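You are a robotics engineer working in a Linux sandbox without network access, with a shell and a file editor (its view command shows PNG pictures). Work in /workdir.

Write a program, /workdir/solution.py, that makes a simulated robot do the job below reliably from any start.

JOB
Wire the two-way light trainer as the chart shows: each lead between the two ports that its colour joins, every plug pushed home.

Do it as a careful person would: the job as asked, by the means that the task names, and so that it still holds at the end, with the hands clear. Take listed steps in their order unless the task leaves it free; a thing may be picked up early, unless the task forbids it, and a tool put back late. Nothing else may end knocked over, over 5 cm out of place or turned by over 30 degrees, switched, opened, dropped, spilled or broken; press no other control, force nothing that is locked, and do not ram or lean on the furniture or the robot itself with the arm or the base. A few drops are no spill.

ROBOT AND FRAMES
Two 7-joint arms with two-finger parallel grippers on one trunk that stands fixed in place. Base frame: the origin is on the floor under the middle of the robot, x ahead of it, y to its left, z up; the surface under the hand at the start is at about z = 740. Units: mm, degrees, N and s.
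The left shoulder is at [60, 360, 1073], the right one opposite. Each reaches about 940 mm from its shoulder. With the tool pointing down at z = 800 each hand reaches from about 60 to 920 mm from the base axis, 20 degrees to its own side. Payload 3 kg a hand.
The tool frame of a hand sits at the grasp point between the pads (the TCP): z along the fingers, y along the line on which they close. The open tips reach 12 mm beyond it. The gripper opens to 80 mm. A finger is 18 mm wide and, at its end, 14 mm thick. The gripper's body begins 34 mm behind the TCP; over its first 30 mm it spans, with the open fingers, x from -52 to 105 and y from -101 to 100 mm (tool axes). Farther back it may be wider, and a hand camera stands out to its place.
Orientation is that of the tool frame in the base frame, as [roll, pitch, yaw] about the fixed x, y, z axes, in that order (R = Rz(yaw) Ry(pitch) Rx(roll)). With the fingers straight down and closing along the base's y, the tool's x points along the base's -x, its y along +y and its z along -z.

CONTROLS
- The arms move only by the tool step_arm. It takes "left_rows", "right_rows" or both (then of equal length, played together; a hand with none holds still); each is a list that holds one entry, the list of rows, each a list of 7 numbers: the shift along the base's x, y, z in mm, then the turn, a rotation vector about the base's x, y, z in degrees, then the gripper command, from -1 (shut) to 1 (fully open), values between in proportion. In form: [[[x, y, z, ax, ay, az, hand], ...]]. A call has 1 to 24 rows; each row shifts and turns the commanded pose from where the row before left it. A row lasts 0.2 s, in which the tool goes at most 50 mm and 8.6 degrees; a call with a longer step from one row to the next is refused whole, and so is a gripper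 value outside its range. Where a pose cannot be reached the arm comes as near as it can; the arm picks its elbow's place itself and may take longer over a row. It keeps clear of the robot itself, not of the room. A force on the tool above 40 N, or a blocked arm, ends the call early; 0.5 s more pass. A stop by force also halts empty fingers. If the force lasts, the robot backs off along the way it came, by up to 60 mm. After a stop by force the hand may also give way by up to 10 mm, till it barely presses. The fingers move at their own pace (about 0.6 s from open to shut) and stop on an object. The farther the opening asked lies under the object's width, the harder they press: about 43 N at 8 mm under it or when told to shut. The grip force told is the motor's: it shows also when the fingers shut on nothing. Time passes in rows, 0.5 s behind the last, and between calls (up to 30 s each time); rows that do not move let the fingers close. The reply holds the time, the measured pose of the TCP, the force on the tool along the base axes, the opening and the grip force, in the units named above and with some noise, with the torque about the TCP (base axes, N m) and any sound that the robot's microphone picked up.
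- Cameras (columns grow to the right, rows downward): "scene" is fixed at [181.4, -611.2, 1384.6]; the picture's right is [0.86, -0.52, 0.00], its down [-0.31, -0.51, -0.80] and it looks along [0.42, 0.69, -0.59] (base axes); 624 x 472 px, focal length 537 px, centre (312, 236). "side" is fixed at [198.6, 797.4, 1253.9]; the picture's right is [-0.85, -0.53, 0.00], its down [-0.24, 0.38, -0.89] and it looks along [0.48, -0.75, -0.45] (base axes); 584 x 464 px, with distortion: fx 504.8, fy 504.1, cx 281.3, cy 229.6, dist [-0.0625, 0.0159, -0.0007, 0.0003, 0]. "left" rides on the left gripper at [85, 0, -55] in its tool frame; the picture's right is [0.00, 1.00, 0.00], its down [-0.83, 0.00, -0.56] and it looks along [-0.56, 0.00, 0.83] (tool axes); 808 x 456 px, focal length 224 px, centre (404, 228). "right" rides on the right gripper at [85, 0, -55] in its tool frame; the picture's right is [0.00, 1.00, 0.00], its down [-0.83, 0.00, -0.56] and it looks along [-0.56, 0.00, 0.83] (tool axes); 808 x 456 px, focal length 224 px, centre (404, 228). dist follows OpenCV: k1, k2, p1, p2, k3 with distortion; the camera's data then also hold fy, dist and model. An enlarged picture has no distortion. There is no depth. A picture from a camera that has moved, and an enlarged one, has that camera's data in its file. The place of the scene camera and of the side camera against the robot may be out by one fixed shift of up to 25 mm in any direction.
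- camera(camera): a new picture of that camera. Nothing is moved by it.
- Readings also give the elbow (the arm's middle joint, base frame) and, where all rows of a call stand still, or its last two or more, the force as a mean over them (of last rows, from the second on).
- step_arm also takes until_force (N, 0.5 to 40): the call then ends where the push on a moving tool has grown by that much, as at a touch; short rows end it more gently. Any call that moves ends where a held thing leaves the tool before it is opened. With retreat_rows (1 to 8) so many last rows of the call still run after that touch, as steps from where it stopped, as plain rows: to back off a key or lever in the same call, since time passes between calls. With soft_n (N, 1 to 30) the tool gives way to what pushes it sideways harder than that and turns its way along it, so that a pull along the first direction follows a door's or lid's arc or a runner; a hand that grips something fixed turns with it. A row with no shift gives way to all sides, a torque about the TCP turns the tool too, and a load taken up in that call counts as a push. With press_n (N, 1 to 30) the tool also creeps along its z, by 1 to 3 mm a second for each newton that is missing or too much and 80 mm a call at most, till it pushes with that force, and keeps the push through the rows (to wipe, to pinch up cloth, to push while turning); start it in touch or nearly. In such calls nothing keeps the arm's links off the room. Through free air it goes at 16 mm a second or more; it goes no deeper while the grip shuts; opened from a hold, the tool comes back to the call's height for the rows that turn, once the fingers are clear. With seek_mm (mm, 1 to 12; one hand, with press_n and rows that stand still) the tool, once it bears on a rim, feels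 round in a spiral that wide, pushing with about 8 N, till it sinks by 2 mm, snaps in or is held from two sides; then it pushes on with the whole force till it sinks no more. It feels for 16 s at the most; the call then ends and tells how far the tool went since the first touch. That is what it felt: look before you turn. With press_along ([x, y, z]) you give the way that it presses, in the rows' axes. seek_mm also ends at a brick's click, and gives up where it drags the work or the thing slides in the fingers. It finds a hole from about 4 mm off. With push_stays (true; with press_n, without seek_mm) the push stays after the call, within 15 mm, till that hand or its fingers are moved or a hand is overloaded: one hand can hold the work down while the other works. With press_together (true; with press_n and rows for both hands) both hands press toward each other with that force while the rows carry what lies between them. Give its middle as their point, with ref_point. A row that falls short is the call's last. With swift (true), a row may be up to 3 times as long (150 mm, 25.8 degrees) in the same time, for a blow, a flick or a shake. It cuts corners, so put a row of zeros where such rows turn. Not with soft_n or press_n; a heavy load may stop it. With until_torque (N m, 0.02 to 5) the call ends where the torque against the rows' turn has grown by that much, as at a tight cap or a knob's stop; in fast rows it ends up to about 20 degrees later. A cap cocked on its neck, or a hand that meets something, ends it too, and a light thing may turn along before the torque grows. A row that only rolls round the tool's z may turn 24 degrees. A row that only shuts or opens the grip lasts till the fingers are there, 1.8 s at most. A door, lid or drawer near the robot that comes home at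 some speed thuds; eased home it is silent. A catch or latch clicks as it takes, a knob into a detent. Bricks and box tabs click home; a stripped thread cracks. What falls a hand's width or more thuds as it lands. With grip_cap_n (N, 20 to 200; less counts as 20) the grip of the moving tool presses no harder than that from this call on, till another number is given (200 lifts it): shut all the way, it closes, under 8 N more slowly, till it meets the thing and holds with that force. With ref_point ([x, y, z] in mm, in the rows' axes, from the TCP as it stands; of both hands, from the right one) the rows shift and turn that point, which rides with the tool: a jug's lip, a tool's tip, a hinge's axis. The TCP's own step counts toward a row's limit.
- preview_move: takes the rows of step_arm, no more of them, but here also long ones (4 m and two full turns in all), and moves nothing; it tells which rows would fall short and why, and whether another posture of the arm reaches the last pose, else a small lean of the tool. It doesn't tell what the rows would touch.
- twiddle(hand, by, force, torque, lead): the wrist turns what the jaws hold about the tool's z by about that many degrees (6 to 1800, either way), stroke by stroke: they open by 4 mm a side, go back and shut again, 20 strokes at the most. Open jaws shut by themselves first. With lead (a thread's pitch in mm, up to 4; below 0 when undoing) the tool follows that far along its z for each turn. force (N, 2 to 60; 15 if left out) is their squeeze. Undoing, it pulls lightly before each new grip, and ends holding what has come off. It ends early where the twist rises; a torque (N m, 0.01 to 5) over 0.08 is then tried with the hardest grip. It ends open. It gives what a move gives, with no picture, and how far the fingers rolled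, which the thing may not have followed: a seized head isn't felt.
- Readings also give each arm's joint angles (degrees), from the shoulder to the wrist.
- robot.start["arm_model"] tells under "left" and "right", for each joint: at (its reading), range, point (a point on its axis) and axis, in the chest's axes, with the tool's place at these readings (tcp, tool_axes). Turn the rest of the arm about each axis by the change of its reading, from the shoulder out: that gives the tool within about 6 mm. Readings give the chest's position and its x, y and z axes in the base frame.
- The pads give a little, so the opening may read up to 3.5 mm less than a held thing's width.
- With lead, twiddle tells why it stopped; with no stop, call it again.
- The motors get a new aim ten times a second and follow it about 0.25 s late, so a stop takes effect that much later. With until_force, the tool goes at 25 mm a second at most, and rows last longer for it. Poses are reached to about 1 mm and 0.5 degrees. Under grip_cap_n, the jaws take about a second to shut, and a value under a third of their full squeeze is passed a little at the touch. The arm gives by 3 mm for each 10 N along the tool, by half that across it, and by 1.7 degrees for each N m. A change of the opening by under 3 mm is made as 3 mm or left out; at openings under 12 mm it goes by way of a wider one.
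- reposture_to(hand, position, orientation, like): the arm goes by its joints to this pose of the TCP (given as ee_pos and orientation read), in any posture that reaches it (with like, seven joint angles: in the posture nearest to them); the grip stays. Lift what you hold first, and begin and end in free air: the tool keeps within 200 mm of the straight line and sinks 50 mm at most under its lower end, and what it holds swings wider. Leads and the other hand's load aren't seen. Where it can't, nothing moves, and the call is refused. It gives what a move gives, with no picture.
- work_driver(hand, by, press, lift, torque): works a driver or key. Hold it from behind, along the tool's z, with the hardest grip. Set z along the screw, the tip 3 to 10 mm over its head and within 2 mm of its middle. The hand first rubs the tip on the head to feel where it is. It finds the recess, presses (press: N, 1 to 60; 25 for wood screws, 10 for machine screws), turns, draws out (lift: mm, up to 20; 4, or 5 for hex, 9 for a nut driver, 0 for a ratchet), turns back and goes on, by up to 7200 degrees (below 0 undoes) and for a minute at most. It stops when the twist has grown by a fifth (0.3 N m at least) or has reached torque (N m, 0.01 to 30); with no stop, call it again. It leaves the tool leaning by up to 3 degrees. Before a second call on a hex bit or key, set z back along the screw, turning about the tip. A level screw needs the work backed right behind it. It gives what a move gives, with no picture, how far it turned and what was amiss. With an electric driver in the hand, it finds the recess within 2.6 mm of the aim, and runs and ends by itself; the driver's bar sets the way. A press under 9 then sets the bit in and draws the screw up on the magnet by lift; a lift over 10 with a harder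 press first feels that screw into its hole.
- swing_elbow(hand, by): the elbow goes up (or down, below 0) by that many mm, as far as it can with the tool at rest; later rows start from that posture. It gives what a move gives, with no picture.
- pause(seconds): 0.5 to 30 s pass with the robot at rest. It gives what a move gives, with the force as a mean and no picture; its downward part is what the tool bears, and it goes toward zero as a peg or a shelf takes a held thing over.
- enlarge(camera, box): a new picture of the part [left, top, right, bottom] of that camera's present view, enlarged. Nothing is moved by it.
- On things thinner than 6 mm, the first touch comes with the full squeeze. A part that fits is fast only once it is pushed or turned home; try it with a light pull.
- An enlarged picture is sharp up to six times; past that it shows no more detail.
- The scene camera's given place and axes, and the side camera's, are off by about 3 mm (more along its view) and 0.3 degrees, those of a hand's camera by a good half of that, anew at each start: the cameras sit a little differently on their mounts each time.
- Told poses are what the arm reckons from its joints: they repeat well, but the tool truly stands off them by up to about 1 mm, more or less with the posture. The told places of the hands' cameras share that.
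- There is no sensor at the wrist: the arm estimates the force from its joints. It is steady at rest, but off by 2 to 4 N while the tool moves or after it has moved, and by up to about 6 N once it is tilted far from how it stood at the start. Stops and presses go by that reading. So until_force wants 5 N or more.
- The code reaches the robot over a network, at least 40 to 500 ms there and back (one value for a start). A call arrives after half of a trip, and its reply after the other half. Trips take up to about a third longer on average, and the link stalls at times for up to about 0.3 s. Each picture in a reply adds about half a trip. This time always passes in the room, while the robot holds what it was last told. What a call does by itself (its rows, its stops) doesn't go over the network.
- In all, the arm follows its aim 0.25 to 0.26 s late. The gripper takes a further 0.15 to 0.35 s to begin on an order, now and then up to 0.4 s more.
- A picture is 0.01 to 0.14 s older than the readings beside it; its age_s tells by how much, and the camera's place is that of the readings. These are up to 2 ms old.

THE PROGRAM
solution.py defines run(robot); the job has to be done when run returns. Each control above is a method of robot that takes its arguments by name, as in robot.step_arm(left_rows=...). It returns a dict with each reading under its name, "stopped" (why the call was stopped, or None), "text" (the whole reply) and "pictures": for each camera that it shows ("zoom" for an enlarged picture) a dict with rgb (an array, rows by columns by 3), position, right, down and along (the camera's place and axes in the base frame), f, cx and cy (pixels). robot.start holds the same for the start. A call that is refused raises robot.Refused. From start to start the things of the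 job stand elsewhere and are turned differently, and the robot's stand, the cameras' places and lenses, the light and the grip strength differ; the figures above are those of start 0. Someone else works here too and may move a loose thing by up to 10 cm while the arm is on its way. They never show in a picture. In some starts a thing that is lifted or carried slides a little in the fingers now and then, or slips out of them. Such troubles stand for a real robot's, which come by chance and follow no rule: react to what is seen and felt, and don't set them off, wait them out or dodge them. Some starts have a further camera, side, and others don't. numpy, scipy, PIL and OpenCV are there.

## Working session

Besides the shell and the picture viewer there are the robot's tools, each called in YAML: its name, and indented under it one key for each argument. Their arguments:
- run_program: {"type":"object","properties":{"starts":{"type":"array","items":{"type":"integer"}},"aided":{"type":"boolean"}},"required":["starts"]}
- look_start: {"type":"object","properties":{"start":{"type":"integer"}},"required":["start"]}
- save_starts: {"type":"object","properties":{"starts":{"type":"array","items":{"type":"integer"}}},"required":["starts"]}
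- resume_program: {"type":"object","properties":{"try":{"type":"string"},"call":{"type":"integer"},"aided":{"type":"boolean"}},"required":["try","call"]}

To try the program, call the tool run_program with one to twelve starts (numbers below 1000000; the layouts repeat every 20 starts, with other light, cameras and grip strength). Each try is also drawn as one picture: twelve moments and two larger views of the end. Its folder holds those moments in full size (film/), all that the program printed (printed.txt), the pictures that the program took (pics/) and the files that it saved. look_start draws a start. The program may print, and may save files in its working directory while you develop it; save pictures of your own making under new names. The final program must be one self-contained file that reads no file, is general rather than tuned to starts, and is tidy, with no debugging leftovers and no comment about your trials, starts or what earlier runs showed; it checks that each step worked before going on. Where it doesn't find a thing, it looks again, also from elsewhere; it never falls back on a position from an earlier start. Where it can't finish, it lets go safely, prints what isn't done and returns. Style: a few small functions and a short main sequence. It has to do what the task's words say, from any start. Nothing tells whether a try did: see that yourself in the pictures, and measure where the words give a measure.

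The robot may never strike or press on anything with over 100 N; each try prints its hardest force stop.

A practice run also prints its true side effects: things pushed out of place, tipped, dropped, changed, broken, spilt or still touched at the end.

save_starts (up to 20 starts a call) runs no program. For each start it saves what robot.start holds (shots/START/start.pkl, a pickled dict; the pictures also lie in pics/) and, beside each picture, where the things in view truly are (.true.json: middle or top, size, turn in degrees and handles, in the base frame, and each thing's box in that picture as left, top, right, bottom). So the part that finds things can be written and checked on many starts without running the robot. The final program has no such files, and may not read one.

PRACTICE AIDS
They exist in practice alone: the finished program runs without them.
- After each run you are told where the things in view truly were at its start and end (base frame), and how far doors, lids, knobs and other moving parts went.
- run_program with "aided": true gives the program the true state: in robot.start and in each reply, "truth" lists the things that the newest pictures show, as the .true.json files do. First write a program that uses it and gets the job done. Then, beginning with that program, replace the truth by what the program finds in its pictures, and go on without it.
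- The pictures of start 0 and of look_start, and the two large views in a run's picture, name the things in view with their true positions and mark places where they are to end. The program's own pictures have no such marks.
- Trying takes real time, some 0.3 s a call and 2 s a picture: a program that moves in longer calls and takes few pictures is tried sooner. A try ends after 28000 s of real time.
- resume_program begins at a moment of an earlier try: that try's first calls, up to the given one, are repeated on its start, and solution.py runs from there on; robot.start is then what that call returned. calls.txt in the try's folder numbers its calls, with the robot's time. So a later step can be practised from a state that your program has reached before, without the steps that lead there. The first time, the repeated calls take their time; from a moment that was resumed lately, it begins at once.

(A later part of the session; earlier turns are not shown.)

```bash
cd /workdir && wc -l src/*.py dev/*.py && cat src/a_base.py
```

```text
  278 src/a_base.py
  184 src/b_find.py
  170 src/c_plug.py
  232 src/d_plan.py
  109 src/e_survey.py
  328 src/f_act.py
   19 dev/e1.py
   44 dev/e10.py
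   16 dev/e2.py
   18 dev/e3.py
   24 dev/e4.py
   18 dev/e5.py
   21 dev/e6.py
    6 dev/e7.py
   24 dev/e8.py
   28 dev/e9.py
   46 dev/fit_test.py
   15 dev/geo.py
   26 dev/held.py
   66 dev/lib0.py
   18 dev/mont.py
   21 dev/off.py
   22 dev/order.py
   29 dev/plan_test.py
   38 dev/rec.py
   11 dev/show.py
   31 dev/summ.py
   14 dev/viz.py
    8 dev/watch.py
   21 dev/why.py
 1885 total
"""Wires the two-way light trainer as its chart shows.

A lead is walked from its rack to its ports one plug at a time, so that its other plug always
stands in a hole.  Everything is measured with the hand cameras.
"""
import functools
import heapq
import itertools
from collections import namedtuple

import cv2
import numpy as np
from scipy import ndimage
from scipy.optimize import least_squares, linear_sum_assignment
from scipy.spatial import cKDTree
from scipy.spatial.transform import Rotation as Rot

UP = np.array([0.0, 0.0, 1.0])
TABLE_Z = 740.0

# The trainer: its ports in its own frame (x away from the robot, y to the left).
PORT_NAMES = ['SUPPLY L', 'SUPPLY N', 'SUPPLY E', 'LAMP N', 'LAMP E', 'LAMP L', 'UPSTAIRS L1',
              'UPSTAIRS L2', 'UPSTAIRS COM', 'FUSE IN', 'FUSE OUT', 'METER IN', 'METER OUT',
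              'DOWNSTAIRS L1', 'DOWNSTAIRS L2', 'DOWNSTAIRS COM']
PORTS = np.array([(55, y) for y in (148, 112, 76, 36, 0, -36, -76, -112, -148)]
                 + [(-55, y) for y in (132, 92, 20, -20, -76, -112, -148)], float)
PORT_RADIUS = 7.5
PANEL_HEIGHT = 40.0
FACE = ((-82, 138), (-170, 170))

# A rack: its top and its holes in its own frame.
RACK_SIZE = np.array([305.0, 170.0])
RACK_HOLES = np.array([(x, y) for x in (-127.5, -42.5, 42.5, 127.5) for y in (-65, 65)])
RACK_HEIGHT = 22.0

# The chart: an A3 sheet that leans back and shows the ports as dots.
CHART_SCALE = 1.135
CHART_HALF_WIDTH = 210.0

# The hand, in its own frame.
FREE_SIGHT = np.array([-0.35, 0.0, 0.94])
WRIST_ANGLES = np.arange(-195.0, 106.0, 12.0)
MAX_STRETCH = 712.0
TRAVEL_Z = 985.0


class Trouble(Exception):
    """A step did not work."""


def unit(v):
    return v / np.linalg.norm(v, axis=-1, keepdims=True)


def turn2(angle):
    return np.array([[np.cos(angle), -np.sin(angle)], [np.sin(angle), np.cos(angle)]])


def wrap(degrees):
    return (degrees + 180) % 360 - 180


def bearing(v):
    return np.degrees(np.arctan2(v[..., 1], v[..., 0]))


def at_height(xy, z):
    xy = np.asarray(xy, float)[..., :2]
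    return np.concatenate([xy, np.full(xy.shape[:-1] + (1,), float(z))], axis=-1)


def heading(yaw):
    yaw = np.radians(yaw)
    return np.stack([np.cos(yaw), np.sin(yaw), 0 * yaw], axis=-1)


def tool_axes(yaw, lean):
    """A hand's axes as rows: fingers down, the camera looking towards `yaw`, its side raised by `lean`."""
    yaw, lean = np.broadcast_arrays(yaw, np.radians(lean))
    back, cos, sin = -heading(yaw), np.cos(lean)[..., None], np.sin(lean)[..., None]
    return np.stack([cos * back + sin * UP, heading(yaw + 90), sin * back - cos * UP], axis=-2)


def attitude(yaw, lean=0.0):
    return Rot.from_matrix(tool_axes(yaw, lean).T)


def lattice(*ranges):
    """All combinations of values from (half width, step) ranges round zero."""
    axes = [np.arange(-round(half / step), round(half / step) + 1) * step for half, step in ranges]
    return np.stack(np.meshgrid(*axes, indexing='ij'), axis=-1).reshape(-1, len(axes))


def placed(points, pose):
    """Points of a level thing in the base frame, for its pose: x, y, z of its top and its turn."""
    return at_height(points @ turn2(pose[3]).T + pose[:2], pose[2])


def tint(rgb, white):
    """A colour as three numbers that change little with the light."""
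    red, green, blue = np.moveaxis(np.log(150 * rgb / white + 4), -1, 0)
    return np.stack([red - green, green - blue, 0.6 * np.maximum.reduce([red, green, blue])], axis=-1)


class View:
    """A picture with its camera's place in the base frame."""

    def __init__(self, picture, mount=np.zeros(6), pixels=True):
        self.picture = picture
        self.rgb = np.asarray(picture['rgb'], np.float32) if pixels else None
        told = np.array([picture['right'], picture['down'], picture['along']], float)
        self.axes = Rot.from_rotvec(mount[3:], degrees=True).as_matrix() @ told
        self.origin = np.asarray(picture['position'], float) + mount[:3] @ told
        self.f = picture['f']
        self.centre = np.array([picture['cx'], picture['cy']], float)

    def project(self, points):
        v = (np.asarray(points, float) - self.origin) @ self.axes.T
        return self.centre + self.f * v[..., :2] / np.maximum(v[..., 2:], 1e-3)

    def rays(self, pixels):
        v = (np.asarray(pixels, float) - self.centre) / self.f
        return unit(v @ self.axes[:2] + self.axes[2])

    def on_level(self, pixels, z):
        rays = self.rays(pixels)
        return self.origin + rays * (z - self.origin[2]) / rays[..., 2:]

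    def read(self, pixels, image=None):
        """Interpolated picture values; NaN outside the picture."""
        image = self.rgb if image is None else image
        flat = np.clip(np.reshape(pixels, (-1, 2)) - 0.5, -9, 9999).astype(np.float32)
        count = len(flat)
        grid = np.pad(flat, ((0, -count % 256), (0, 0))).reshape(-1, 256, 2)
        values = cv2.remap(image, grid, None, cv2.INTER_LINEAR, borderValue=(np.nan,) * 4)
        return values.reshape(grid.shape[0] * 256, -1)[:count].reshape(
            np.shape(pixels)[:-1] + image.shape[2:])

    def sample(self, points, image=None):
        return self.read(self.project(points), image)

    def from_above(self, low, high, z, step=1.0):
        """The level z as a map: index [i, j] lies at low + step * (i, j)."""
        grid = np.mgrid[low[0]:high[0]:step, low[1]:high[1]:step].transpose(1, 2, 0)
        return self.sample(at_height(grid, z))


class Hand:
    """One arm with its gripper and camera."""

    def __init__(self, robot, name):
        self.robot, self.name = robot, name
        self.side = 1 if name == 'left' else -1
        self.shoulder = np.add(robot.start['arm_model'][name]['point'][0], robot.start['chest position'])
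        self.mount = np.zeros(6)
        self.white = np.ones(3)
        self.opening = 80.0
        self.heard = ''
        self.take(robot.start)
        picture, inward = robot.start['pictures'][name], self.rot.inv().apply
        self.camera = {key: inward(picture[key]) for key in ('right', 'down', 'along')}  # in the hand's own frame
        self.camera['position'] = inward(picture['position'] - self.pos)
        self.eye = self.own(View(picture))

    def take(self, reply):
        self.reply = reply
        self.heard += reply.get('heard') or ''
        self.pos = np.array(reply[self.name + '_ee_pos'], float)
        self.rot = Rot.from_euler('xyz', reply[self.name + '_orientation'], degrees=True)
        self.force = np.array(reply[self.name + '_contact_force'], float)
        self.width = reply[self.name + '_grip_width']
        self.joints = reply[self.name + '_joint angles']

    def own(self, view):
        """One of its camera's views, in the hand's own frame."""
        return View({**view.picture, **self.camera}, self.mount)

    def yaw_for(self, pos, wrist):
        """The yaw at `pos` for that angle of the last joint."""
        return bearing(pos - self.shoulder) + self.side * wrist

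    @property
    def yaw(self):
        """The present yaw, counted so that the wrist can turn straight on to any other."""
        middle = self.yaw_for(self.pos, np.mean(WRIST_ANGLES))
        return middle + wrap(bearing(self.rot.apply([0, 1, 0])) - 90 - middle)

    @property
    def lean(self):
        return np.degrees(np.arcsin(self.rot.apply([1, 0, 0])[2]))

    def stretch(self, pos, pointing):
        """How far the wrist is from the shoulder with the fingers there, pointing that way."""
        arm = pos - 210 * pointing - self.shoulder
        along = (arm * pointing).sum(axis=-1)
        return np.hypot(along, np.linalg.norm(arm - along[..., None] * pointing, axis=-1) - 88)

    def within_reach(self, pos, rot):
        """That pose, drawn in towards the shoulder if the arm would not reach it."""
        excess = max(self.stretch(pos, rot.apply(UP)) - MAX_STRETCH, 0)
        return pos - 1.1 * excess * unit(at_height(pos - self.shoulder, 0)), rot

    def play(self, steps, **options):
        """Plays rows of shift and turn; False if the arm was stopped on the way."""
        rows = [[float(v) for v in step] + [self.opening / 40 - 1] for step in steps]
        for first in range(0, len(rows), 24):
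            self.take(self.robot.step_arm(**{self.name + '_rows': [rows[first:first + 24]]}, **options))
            if self.reply['stopped']:
                return False
        return True

    def follow(self, poses, stride=40.0, **options):
        steps, pos, rot = [], self.pos, self.rot
        for next_pos, next_rot in poses:
            step = np.r_[next_pos - pos, (next_rot * rot.inv()).as_rotvec(degrees=True)]
            count = int(max(np.linalg.norm(step[:3]) / stride, np.linalg.norm(step[3:]) / 8.4)) + 1
            steps += [step / count] * count
            pos, rot = np.asarray(next_pos, float), next_rot
        return self.play(steps, **options)

    def go(self, pos, rot=None, **options):
        return self.follow([(pos, self.rot if rot is None else rot)], **options)

    def travel(self, pos, yaw, lean=0.0):
        """Goes to a pose over the leads: up, across and down.  False if it did not get there."""
        first = np.r_[self.pos[:2], max(self.pos[2], TRAVEL_Z), self.yaw, self.lean]
        last = np.r_[pos[:2], max(pos[2], TRAVEL_Z), yaw, lean]
        count = int(max(np.linalg.norm((last - first)[:3]) / 45, np.linalg.norm((last - first)[3:]) / 8.2)) + 1
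        poses = [(q[:3], attitude(*q[3:])) for q in np.linspace(first, last, count + 1)] + [(pos, attitude(yaw, lean))]
        self.follow([self.within_reach(*pose) for pose in poses], stride=46)
        return self.is_at(*poses[-1])

    def straighten(self):
        """Undoes the twist that the upper arm gathers as the hand turns to and fro."""
        if abs(self.joints[2]) < 25:
            return
        self.go(*self.within_reach(at_height(self.pos, 1070), self.rot))
        outward = bearing(self.pos - self.shoulder)
        like = [-self.side * outward, 20, 0, 110, 0, 50, self.side * (self.yaw - outward)]
        try:
            self.take(self.robot.reposture_to(hand=self.name, position=self.pos.tolist(), like=[float(v) for v in like],
                                              orientation=self.rot.as_euler('xyz', degrees=True).tolist()))
        except self.robot.Refused as refusal:
            dlog('note', 'refused', refusal)
        dlog('straight', np.array(self.joints), self.reply['stopped'])

    def is_at(self, pos, rot):
        return np.linalg.norm(self.pos - pos) < 12 and (self.rot * rot.inv()).magnitude() < 0.05

    def glide(self, points, force):
        """Goes through the points slowly; False if it met that force on the way."""
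        return self.follow([self.within_reach(point, self.rot) for point in points], stride=10, until_force=force)

    def press(self, poses, force):
        """Goes through the poses in small steps while it presses down with that force."""
        return self.follow([(self.pos, self.rot)] * 3 + poses, stride=1.6, press_n=force, press_along=[0, 0, -1])

    def grip(self, opening):
        self.opening = opening
        self.play([np.zeros(6)])

    def box_round(self, target, height):
        """The part of the camera's picture that shows `height` mm at `target`."""
        spot = self.rot.inv().apply(target - self.pos)
        size = np.array(self.eye.rgb.shape[1::-1])
        part = size * min(1.0, self.eye.f * height / np.linalg.norm(spot - self.eye.origin) / size[1])
        corner = np.clip(self.eye.project(spot) - part / 2, 0, size - part)
        return [int(v) for v in (*corner, *(corner + part))]

    def look(self, box=None):
        reply = self.robot.camera(camera=self.name) if box is None else self.robot.enlarge(camera=self.name, box=box)
        self.heard += reply.get('heard') or ''
        return View(reply['pictures'][self.name if box is None else 'zoom'], self.mount)

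    def look_from(self, target, yaw, lean, distance, height):
        """Brings `target` into the part of the picture that the fingers leave free, and looks."""
        self.travel(target - attitude(yaw, lean).apply(self.eye.origin + distance * FREE_SIGHT), yaw, lean)
        return self.look(self.box_round(target, height))
```

```bash
cd /workdir && cat src/f_act.py
```

```text
# ---------------------------------------------------------------- moving a plug

MAX_GAP = 0.9  # a plug whose foot stands higher over its port is not home
DITHER = np.array([(0, 0, 0), (0, 0, 0), (1.6, 0, 0), (-1.6, 0, 0)])


class HeldPlug:
    """A plug between a hand's fingers.  Its foot, its point and its swing are kept in the hand's frame."""

    def __init__(self, hand, foot, lean):
        self.hand, self.lean = hand, lean
        self.foot, self.swing = hand.rot.inv().apply(foot - hand.pos), -hand.lean
        self.point = self.foot - PIN * swung(self.swing)[0]
        self.box = hand.box_round(hand.pos + hand.rot.apply([0, 0, 35]), 84)

    @property
    def tip(self):
        return self.hand.pos + self.hand.rot.apply(self.point)

    def check(self):
        if not 8 < self.hand.width < 15:
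            raise Trouble('the plug is not between the fingers')

    def bring(self, place, **options):
        """Brings the tip to `place`, with the plug as nearly upright as the hand has room and reach for."""
        hand = self.hand
        self.check()
        for lean in np.linspace(np.clip(-self.swing, min(self.lean, -8) - 4, 33), self.lean, 6):
            rot = attitude(hand.yaw, lean)
            if hand.stretch(place - rot.apply(self.point), rot.apply(UP)) < MAX_STRETCH + 4:
                break
        hand.go(place - rot.apply(self.point), rot, **options)

    def picture(self, place, tag):
        self.bring(place, stride=15)
        dtag(tag)
        return self.hand.look(self.box)

    def measure(self, views):
        """Takes its pose from the views; False if they do not show it clearly."""
        fit = HeldPlugFit([self.hand.own(view) for view in views], self.foot, self.swing)
        clear = fit.quality > 0.52 or (fit.quality > 0.4 and np.linalg.norm(fit.tip - self.point) < 2.5)
        dlog('fit', clear, fit.swing + self.lean, fit.tip - self.point, fit.quality, fit.pin_quality, fit.tip)
        if clear:
            self.foot, self.point, self.swing = fit.foot, fit.tip, fit.swing
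        return clear

    def rests_on(self, z):
        """Corrects its distance from the camera, knowing that the tip rests on the level z."""
        sight = self.point - self.hand.eye.origin
        shift = sight * (z - self.tip[2]) / self.hand.rot.apply(sight)[2]
        self.foot, self.point = self.foot + shift, self.point + shift


def grasp(bench, hand, hole, yaw, lean):
    """Grips the plug that stands in that hole."""
    call_up(bench, hand)
    back = -heading(yaw)
    ready = bench.holes[hole] + GRIP_HEIGHT * UP + RUN_UP * (back + 0.75 * UP)
    hand.opening = 26.0
    dtag('pre')
    hand.travel(at_height(ready, TRAVEL_Z), yaw, lean)
    hand.straighten()
    if not hand.travel(ready, yaw, lean):
        raise Trouble('the hand did not get to the plug')
    foot = bench.holes[hole]
    if hole < len(PORTS):
        found = bench.track(hand.look())
        foot = bench.holes[hole]
    else:
        seen, axis, quality = find_standing_plug(hand.look(hand.box_round(foot + 15 * UP, 70)), foot)
        dlog('stand', seen - foot, np.degrees(axis[:2]), quality)
        found, foot = quality > 0.35, (seen + foot) / 2
    if not found and not any(failed == hole for _, failed, _ in bench.failures):
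        raise Trouble('the plug was not seen where it was')
    place = foot + GRIP_HEIGHT * UP
    dtag('grasp')
    hand.follow([(place + 20 * UP + 10 * back, hand.rot), (place + 10 * UP, hand.rot), (place, hand.rot)], stride=12)
    if np.linalg.norm(hand.pos - place) > 4:
        raise Trouble('the fingers did not get down to the plug')
    hand.grip(0)
    dlog('grip', hand.width, hand.force)
    plug = HeldPlug(hand, foot, lean)
    plug.check()
    return plug


def carry(bench, move):
    hand, holes = move.hand, bench.holes
    dtag('pull')
    if not hand.go(hand.pos + (PIN + 14) * UP, stride=5):
        raise Trouble('the plug did not come out')
    count = int(max(abs(move.place_yaw - move.pick_yaw) / 6.4, abs(move.swing) / 10, 12)) + 2
    points, turned = route(holes[move.source], holes[move.target], holes[move.anchor], move.swing, count)
    yaws = move.pick_yaw + turned * (move.place_yaw - move.pick_yaw)
    dtag('carry')
    if not hand.follow([hand.within_reach(point + GRIP_HEIGHT * UP, attitude(yaw, move.lean))
                        for point, yaw in zip(points, yaws)]):
        raise Trouble('the hand was stopped on its way')
    dlog('carried', hand.width, hand.force, np.array(hand.joints))


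def find_port(bench, hand, hole, view):
    """Where the view shows the port; if it does not, where the print on the trainer's face puts it."""
    pixel = measure_port(view, bench.holes[hole])
    if pixel is None:
        dtag('wide')
        whole = hand.look()
        if bench.track(whole) or bench.track(whole, 120):
            pixel = measure_port(view, bench.holes[hole])
    port = bench.holes[hole]
    dlog('port', pixel is not None, 0 if pixel is None else view.on_level(pixel, port[2]) - port)
    return port if pixel is None else view.on_level(pixel, port[2])


def aim(bench, plug, move):
    """Measures the held plug and its port in pictures from several heights; gives the port's place."""
    port = bench.holes[move.target]
    up = UP + 0.45 * unit(at_height(bench.holes[move.anchor] - port, 0))  # keeps the lead slack
    high, low = plug.picture(port + 19 * UP + 15 * up, 'high'), plug.picture(port + 19 * UP, 'first')
    clear = plug.measure([high, low])
    port = find_port(bench, plug.hand, move.target, low)
    if not clear:
        plug.measure([plug.picture(port + 19 * UP + rise * up, 'higher') for rise in (30, 44)])
        plug.bring(port + 19 * UP)
    plug.measure([low, plug.picture(port + 5 * UP + 1.5 * plug.hand.rot.apply([1, 0, 0]), 'second')])
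    return port


def enter(plug, port, depth):
    """Lowers the tip into the port; gives how deep it got."""
    dtag('enter')
    for _ in range(3):
        plug.bring(port + 3 * UP)
        if np.linalg.norm((plug.tip - port)[:2]) < 0.5:
            break
    if np.linalg.norm((plug.tip - port)[:2]) > 3:
        raise Trouble('the hand did not get to the port')
    plug.bring(port - depth * UP, stride=2.5, until_force=12)
    dlog('enter', port[2] - plug.tip[2], (plug.tip - port)[:2], plug.hand.force)
    return port[2] - plug.tip[2]


def set_upright(plug, port):
    """Swings a plug that has turned between the pads back again, with its tip pressed into the port's mouth."""
    hand = plug.hand
    enter(plug, port, 2.0)
    tip, lean, tilt = plug.tip, hand.lean, plug.swing + hand.lean
    arm = np.linalg.norm(plug.point - PIVOT)
    poses = []
    for part in np.linspace(0.2, 1, 5):
        rot, rest = attitude(hand.yaw, lean + part * (plug.lean - lean)), np.radians((1 - part) * tilt)
        poses.append((tip + arm * (np.cos(rest) * UP + np.sin(rest) * heading(hand.yaw)) - rot.apply(PIVOT), rot))
    dtag('upright')
    hand.press(poses, 7)
    dlog('note', 'upright', tilt, lean, hand.force)
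    hand.go(hand.pos + 22 * UP, stride=6)
    axis = swung(-plug.lean)[0]
    plug.point, plug.swing = PIVOT - arm * axis, -plug.lean
    plug.foot = plug.point + PIN * axis


def push_home(plug, port):
    """Pushes an entered plug down till it sits on its port; where it binds, the hand sways while it presses."""
    hand = plug.hand
    hand.heard = ''
    start, sway = hand.pos, heading(hand.yaw)
    inward = unit(at_height(hand.shoulder - start, 0))  # the arm gives outward as it pushes
    way = PIN + 10 + plug.tip[2] - port[2]
    dtag('push')
    hand.follow([(start + 0.5 * way * -UP + 1.5 * inward, hand.rot), (start - way * UP + 1.8 * inward, hand.rot)],
                stride=2.5, until_force=26)
    for step, shift in enumerate((2, -4, 5.5, -7, 8, -9, None)):
        dtag('seat')
        depth, gap = port[2] - plug.tip[2], seat_gap(hand.look(plug.box), port)
        dlog('push', depth, 'none' if gap is None else gap, bool(hand.reply['stopped']), hand.force, 'snap' in hand.heard)
        if ('snap' in hand.heard and depth > PIN - 1.5) if gap is None else gap < MAX_GAP:
            return True
        if shift is None or depth < 7 or (gap is None and depth > PIN + 2):
            return False
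        dtag('wiggle')
        hand.press([(hand.pos + shift * part * np.copysign(1, sway @ inward) * sway, hand.rot)
                    for part in (0.25, 0.5, 0.75, 1, 1)], 21 + step)


def insert(bench, plug, move):
    """Puts the held plug into its port; False if several tries fail."""
    hand = plug.hand
    for attempt, dither in enumerate(DITHER):
        port = aim(bench, plug, move)
        for _ in range(3):
            if abs(plug.swing + hand.lean) > 4 or (attempt and abs(plug.swing + plug.lean) > 10):
                set_upright(plug, port)
                port = aim(bench, plug, move)
        depth = enter(plug, port + hand.rot.apply(dither), 7.0)
        if depth > 3 and push_home(plug, port):
            return True
        dtag('miss'); hand.look(plug.box)
        if depth < -1.2:
            plug.rests_on(port[2])
        hand.go(hand.pos + (port[2] + 14 - plug.tip[2]) * UP, stride=6)
    return False


def best_stance(bench, lead, hand, hole, anchor, near=None):
    """The cost, yaw and lean of the hand's best stance at a hole; with `near`, not far from its present one."""
    yaws, cost, _ = Planner(bench, lead).stance_towards(hand, hole, anchor)
    cost = cost + LEAN_COSTS[:, None]
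    if near is not None:
        cost = cost + strain(np.abs(yaws - hand.yaw), 30, 60) + 99 * (LEANS != near)[:, None]
    lean, yaw = np.unravel_index(cost.argmin(), cost.shape)
    return cost.min(), yaws[yaw], LEANS[lean]


def withdraw(hand, foot):
    """Lets go and rises clear of the leads, feeling for any that has caught on a finger or the camera."""
    dtag('release')
    hand.grip(24.0)
    low, back, left = at_height(hand.pos, foot[2] + 62), -heading(hand.yaw), heading(hand.yaw + 90)
    ways = (RUN_UP * back, 0 * back, -45 * back, 80 * back, 50 * left, -50 * left)
    hand.glide([low], 14)
    for force, shift in itertools.product((7, 11, 16), ways):
        hand.glide([low + shift, low + shift + 6 * UP], force + 2)
        if hand.glide([at_height(hand.pos, TRAVEL_Z - 45)], force):
            return
        dlog('note', 'caught', hand.pos - low, hand.force); dtag('caught'); hand.look()
        hand.go(at_height(hand.pos, low[2]), stride=10)
    raise Trouble('a lead hangs on the hand')


def move_plug(bench, lead, move):
    """Takes one of a lead's plugs from its hole to a port."""
    dlog('MOVE', lead.name, move.hand.name, np.array(move[1:4]), np.array(move[4:]).round())
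    hand = move.hand
    try:
        plug = grasp(bench, hand, move.source, move.pick_yaw, move.lean)
        lead.holes = frozenset([move.anchor])
        carry(bench, move)
        for _ in range(3):
            if insert(bench, plug, move):
                lead.holes, lead.twist = frozenset((move.anchor, move.target)), move.twist
                return
            bench.failures.append((hand, move.target, hand.yaw))
            yaw = best_stance(bench, lead, hand, move.target, move.anchor, near=move.lean)[1]
            dlog('note', 'reyaw', hand.yaw, yaw)
            hand.go(hand.pos + 25 * UP)
            hand.go(hand.pos, attitude(yaw, move.lean))
        raise Trouble('the plug did not go in')
    finally:
        withdraw(hand, bench.trainer)
        dtag('after'); hand.look()


def wire(bench, lead, goal):
    """Walks a lead to those ports.  Where a plug cannot be taken, it looks again and plans anew."""
    for _ in range(4):
        if len(lead.holes) < 2:
            return
        try:
            for move in Planner(bench, lead).walk(goal, lead.twist)[1]:
                move_plug(bench, lead, move)
            return
        except Trouble as trouble:
            print('%s: %s' % (lead.name, trouble))
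            dlog('note', 'trouble', trouble)
            bench.failures.append((move.hand, move.source, move.pick_yaw))
            look_again(bench)


# ---------------------------------------------------------------- the last check

def inspect(bench, ports):
    """How far the plug in each of those ports stands above it; None for a plug that is not seen."""
    gaps = {port: [] for port in ports}
    for hand in bench.hands:
        half = [port for port in ports if (PORTS[port, 1] >= 0) == (hand.side > 0)]
        for yaw in (0, -35, 35, -65, 18, 65):
            if any(len(gaps[port]) < 2 for port in half):
                call_up(bench, hand)
                dtag('audit')
                view = hand.look_from(placed(np.array([-5.0, 78 * hand.side]), bench.trainer), hand.side * yaw, -24, 320, 150)
                bench.track(view)
                for port in half:
                    gaps[port] += [gap for gap in [seat_gap(view, bench.holes[port])] if gap is not None]
    dlog('audit', {port: [round(float(gap), 1) for gap in seen] for port, seen in gaps.items()})
    return {port: np.median(seen) if seen else None for port, seen in gaps.items()}


def press_again(bench, lead, port):
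    """Pushes a plug home that stands in its port."""
    anchor, = lead.holes - {port}
    (_, yaw, lean), hand = min(((best_stance(bench, lead, hand, port, anchor), hand) for hand in bench.hands),
                               key=lambda option: option[0])
    dlog('MOVE', lead.name, hand.name, np.array([port, port, anchor]), np.array([yaw, yaw, lean]).round())
    try:
        push_home(grasp(bench, hand, port, yaw, lean), bench.holes[port])
    except Trouble as trouble:
        print('%s: %s' % (lead.name, trouble))
    bench.failures.append((hand, port, yaw))
    withdraw(hand, bench.trainer)


def loose_ports(bench):
    """Checks every plug of the wired leads and pushes home those that are not; gives the ports where that fails."""
    owners = {port: lead for lead in bench.leads if lead.holes == lead.ports for port in lead.ports}
    for rounds_left in (3, 2, 1, 0):
        loose = [port for port, gap in inspect(bench, owners).items() if gap is not None and gap > MAX_GAP]
        if not loose or not rounds_left:
            return loose
        for port in loose:
            press_again(bench, owners[port], port)


def run(robot):
    hands = [Hand(robot, 'left'), Hand(robot, 'right')]
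    try:
        bench = survey(robot, hands)
        for lead, goal in best_order(bench):
            wire(bench, lead, goal)
        undone = [lead.name + ' is not wired' for lead in bench.leads if lead.holes != lead.ports]
        undone += ['the plug in %s is not home' % PORT_NAMES[port] for port in loose_ports(bench)]
        for hand in hands:
            park(hand)
    except Trouble as trouble:
        undone = [str(trouble)]
    print('Not done: ' + '; '.join(undone) if undone else 'Done: every lead is in its ports.')
```

```bash
cd /workdir && cat dev/summ.py dev/rec.py dev/build.sh dev/held.py dev/show.py dev/off.py
```

```text
# compact per-move summary of runs; only odd moves unless -a
import sys,re; sys.path.insert(0,'/workdir/dev')
from off import *
SH='SL SN SE LN LE LL U1 U2 UC FI FO MI MO D1 D2 DC'.split()+['r']*16
def short(n): return {'SUPPLY L':'brn','SUPPLY N':'blu','SUPPLY E':'grn','LAMP L':'pur','UPSTAIRS L1':'blk','UPSTAIRS L2':'yel','FUSE OUT':'red','METER OUT':'ora'}.get(n.split(' - ')[0],n)
ALL='-a' in sys.argv
for run in [os.path.basename(d) for a in sys.argv[1:] if a!='-a' for d in sorted(glob.glob(f'/workdir/runs/{a}*' if len(a)==3 else f'/workdir/runs/{a}'),key=lambda d:int(d.split('start')[1]))]:
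    rows=[]; C=calls(run)
    for l in open(f'/workdir/runs/{run}/log.txt'):
        m=re.match(r'\[(\d+) ([\d.]+)\] (\S+) ?(.*)',l)
        if not m: continue
        i,t,k,r=m.groups(); n=[float(x) for x in re.findall(r'-?\d+\.?\d*',r)]; add=''; odd=True
        if k=='MOVE':
            q=re.match(r'(.*) (left|right) \[(.*?)\] \[(.*?)\]',r); h=[int(x) for x in q[3].split()]
            rows.append([f"{i} {short(q[1])} {q[2][0]} {SH[h[0]]}>{SH[h[1]]} {[int(float(x)) for x in q[4].split()]}".replace(', ',','),False,0]); continue
        elif k=='stand' and (np.hypot(*n[:2])>4 or n[5]<.45): add=f' stand{n[:2]}q{n[5]}'
        elif k=='grip' and not 10<n[0]<12: add=f' grip{n[0]}'
        elif k=='aim': add=f' a({n[-1]:.0f}°,{n[8]:+.0f}'+(f',q{n[9]:.1f}/{n[10]:.1f}' if n[9]<.5 or n[10]<.7 else '')+('' if r[0]=='T' else ',noport')+')'; odd=False
        elif k=='enter' and n[0]<=3: add=f' MISS{n[0]:.1f}'
        elif k=='push': ok=r.strip().endswith('True'); add=f' p{n[0]:.0f}'+('' if ok else 'x'); odd=False; rows[-1][2]+=not ok
        elif k=='note' and r.startswith('caught'): add=f' caught{n[2]:.0f}'
        elif k=='note' and r.startswith('slid'): add=f' SLID({n[0]:.0f},{n[5]:.0f},q{n[6]})'
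        elif k=='!!' and 'the force on the tool changed by as much' in r: continue
        elif k in('!!','note'): add=f' <{i} {r[:70]}>'
        elif k=='Traceback': add=' EXC'
        if add:
            if not rows: rows.append(['survey',False,0])
            rows[-1][0]+=add; rows[-1][1]|=odd
    print('==',run,len(rows),'moves, wiggled',sum(r[2]>0 for r in rows),*[f'[{i} {c[3]} {c[2]["heard"]}]' for i,c in enumerate(C) if c[2].get('heard') not in(None,'snap') and not(c[3]=='pull' and c[2]['heard']=='pop')])
    for r in rows:
        if ALL or r[1] or r[2]>1: print(' ',r[0])


# ---- development recorder
import pickle as _pickle, time as _time
class _Rec:
    def __init__(self, robot):
        self._r = robot; self.Refused = robot.Refused; self.start = robot.start; self.calls = []; self.tag = ''
        self.calls.append(('start', {}, self._slim(robot.start), ''))
    def _slim(self, r):
        r = dict(r); r['pictures'] = {c: {k: v for k, v in p.items() if k != 'rgb'} for c, p in r.get('pictures', {}).items()}
        return r
    def __getattr__(self, name):
        f = getattr(self._r, name)
        def call(**k):
            r = f(**k); self.calls.append((name, k, self._slim(r), self.tag))
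            if name == 'step_arm':
                odd = [l for l in r['text'].splitlines() if l.split(':')[0] not in r and 'snap' not in l]
                if odd or (r['stopped'] and 'until_force' not in k): dlog('!!', self.tag, r['stopped'], odd)
            return r
        return call
_LOG = []
_REC = [None]
def dlog(*a):
    s = ' '.join(np.array2string(x, precision=2, suppress_small=True, max_line_width=999) if isinstance(x, np.ndarray) else (f'{x:.2f}' if isinstance(x, (float, np.floating)) else str(x)) for x in a)
    r = _REC[0]
    clock = next((c[2]['clock'] for c in reversed(r.calls) if 'clock' in c[2]), 0) if r else 0
    _LOG.append(f'[{len(r.calls) - 1 if r else 0} {clock}] ' + s)
def dtag(t):
    if _REC[0]: _REC[0].tag = t
_run = run
def run(robot):
    r = _REC[0] = _Rec(robot); _LOG.clear()
    try:
        _run(r)
    except Exception:
        import traceback; dlog(traceback.format_exc()); print(traceback.format_exc().splitlines()[-1])
    finally:
        _pickle.dump(r.calls, open('calls.pkl', 'wb')); open('log.txt', 'w').write('\n'.join(_LOG) + '\n')
#!/bin/sh
cd /workdir; cat src/*.py "$@" dev/rec.py > solution.py; python3 -m py_compile solution.py && echo built
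import sys,time,re; sys.path.insert(0,'/workdir/dev')
from off import *; from viz import *
from scipy.spatial.transform import Rotation as Rot
def mounts(run):
    m={}
    for l in open(f'/workdir/runs/{run}/log.txt'):
        k=re.match(r'\[.*?\] cal (\w+) \[(.*?)\] \[(.*?)\]',l)
        if k: m[k[1]]=(np.array(k[2].split(),float),np.array(k[3].split(),float))
    return m
def true_plug(truth,pos):
    P=[x for x in truth if x['name'].endswith('plug')]
    if not P: return None
    p=min(P,key=lambda x:np.linalg.norm(np.array(x['centre'])-pos)); c=np.array(p['centre'])
    if np.linalg.norm(c-pos)>70: return None
    L=[x for x in truth if x['name']==p['name'].replace('plug','lead')]
    ax=np.array([0,0,1.])
    if L:
        k=np.array(L[0]['corners']); k=k[np.argmin(np.linalg.norm(k-c,axis=1))]; ax=(k-c)/np.linalg.norm(k-c)
        h=np.linalg.norm(ax[:2])
        if h>0.03: t=np.radians(p['tilt']); ax=np.r_[ax[:2]/h*np.sin(t),np.cos(t)]
    return p['name'][:-5],c,ax,p['tilt']
def pose(st,h): return np.array(st[h+'_ee_pos']),Rot.from_euler('xyz',st[h+'_orientation'],degrees=True)
def pairs(run):
    M=mounts(run); P=pics(run); z=np.mean([m[1][2] for m in M.values()])
    for a,b in zip(P,P[1:]):
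        if a[2]=='first' and b[2]=='second': yield run,b[0],b[1],a,b,M[b[1]][0],z
# show.py cols width run:index ...  (nearest picture at or before that call)
import sys; sys.path.insert(0,'/workdir/dev')
from off import *; from mont import mont
ims=[]; cache={}
for a in sys.argv[3:]:
    if ':' in a: run,a=a.split(':')
    P=cache.setdefault(run,None) or pics(run); cache[run]=P
    if a.isdigit(): p=[p for p in P if p[0]<=int(a)][-1]
    else: t,i=a.split('@'); p=[p for p in P if p[0]<=int(i) and p[2]==t][-1]
    im=p[3]['rgb'][:,:,::-1].copy(); cv2.putText(im,f'{run[4:]} {p[0]} {p[2]}',(4,22),0,.8,(0,255,255),2); ims.append(im)
mont(ims,int(sys.argv[1]),int(sys.argv[2]),out='/workdir/tmp/a.jpg',gamma=.7)
import pickle,glob,cv2,numpy as np,sys,os
np.set_printoptions(precision=2,suppress=True,linewidth=200)
def src(*names):
    g={'dlog':print,'dtag':lambda t:None}
    for n in names or sorted(glob.glob('/workdir/src/*.py')): exec(compile(open(n).read(),n,'exec'),g)
    return g
def calls(run): return pickle.load(open(f'/workdir/runs/{run}/calls.pkl','rb'))
def pics(run,tag=None):
    """(index, hand, tag, picture, reply, last move reply)"""
    out=[]; last=None
    files=sorted((f for f in glob.glob(f'/workdir/runs/{run}/pics/*.png') if not os.path.basename(f).startswith('000_')),key=lambda f:int(os.path.basename(f).split('_')[0]))
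    C=calls(run); idx=[i for i,c in enumerate(C) if c[0] in('camera','enlarge')]; files=dict(zip(idx[::-1],files[::-1]))
    for i,(name,k,r,t) in enumerate(C):
        if 'left_ee_pos' in r and name not in('camera','enlarge'): last=r
        if name in('camera','enlarge') and (tag is None or t.startswith(tag)):
            c,p=next(iter(r['pictures'].items())); p=dict(p)
            f=files[i]; assert f.endswith(c+'.png')
            if not os.path.exists(f): continue
            p['rgb']=cv2.imread(f)[:,:,::-1].copy()
            out.append((i,k['camera'],t,p,r,last))
    return out
```

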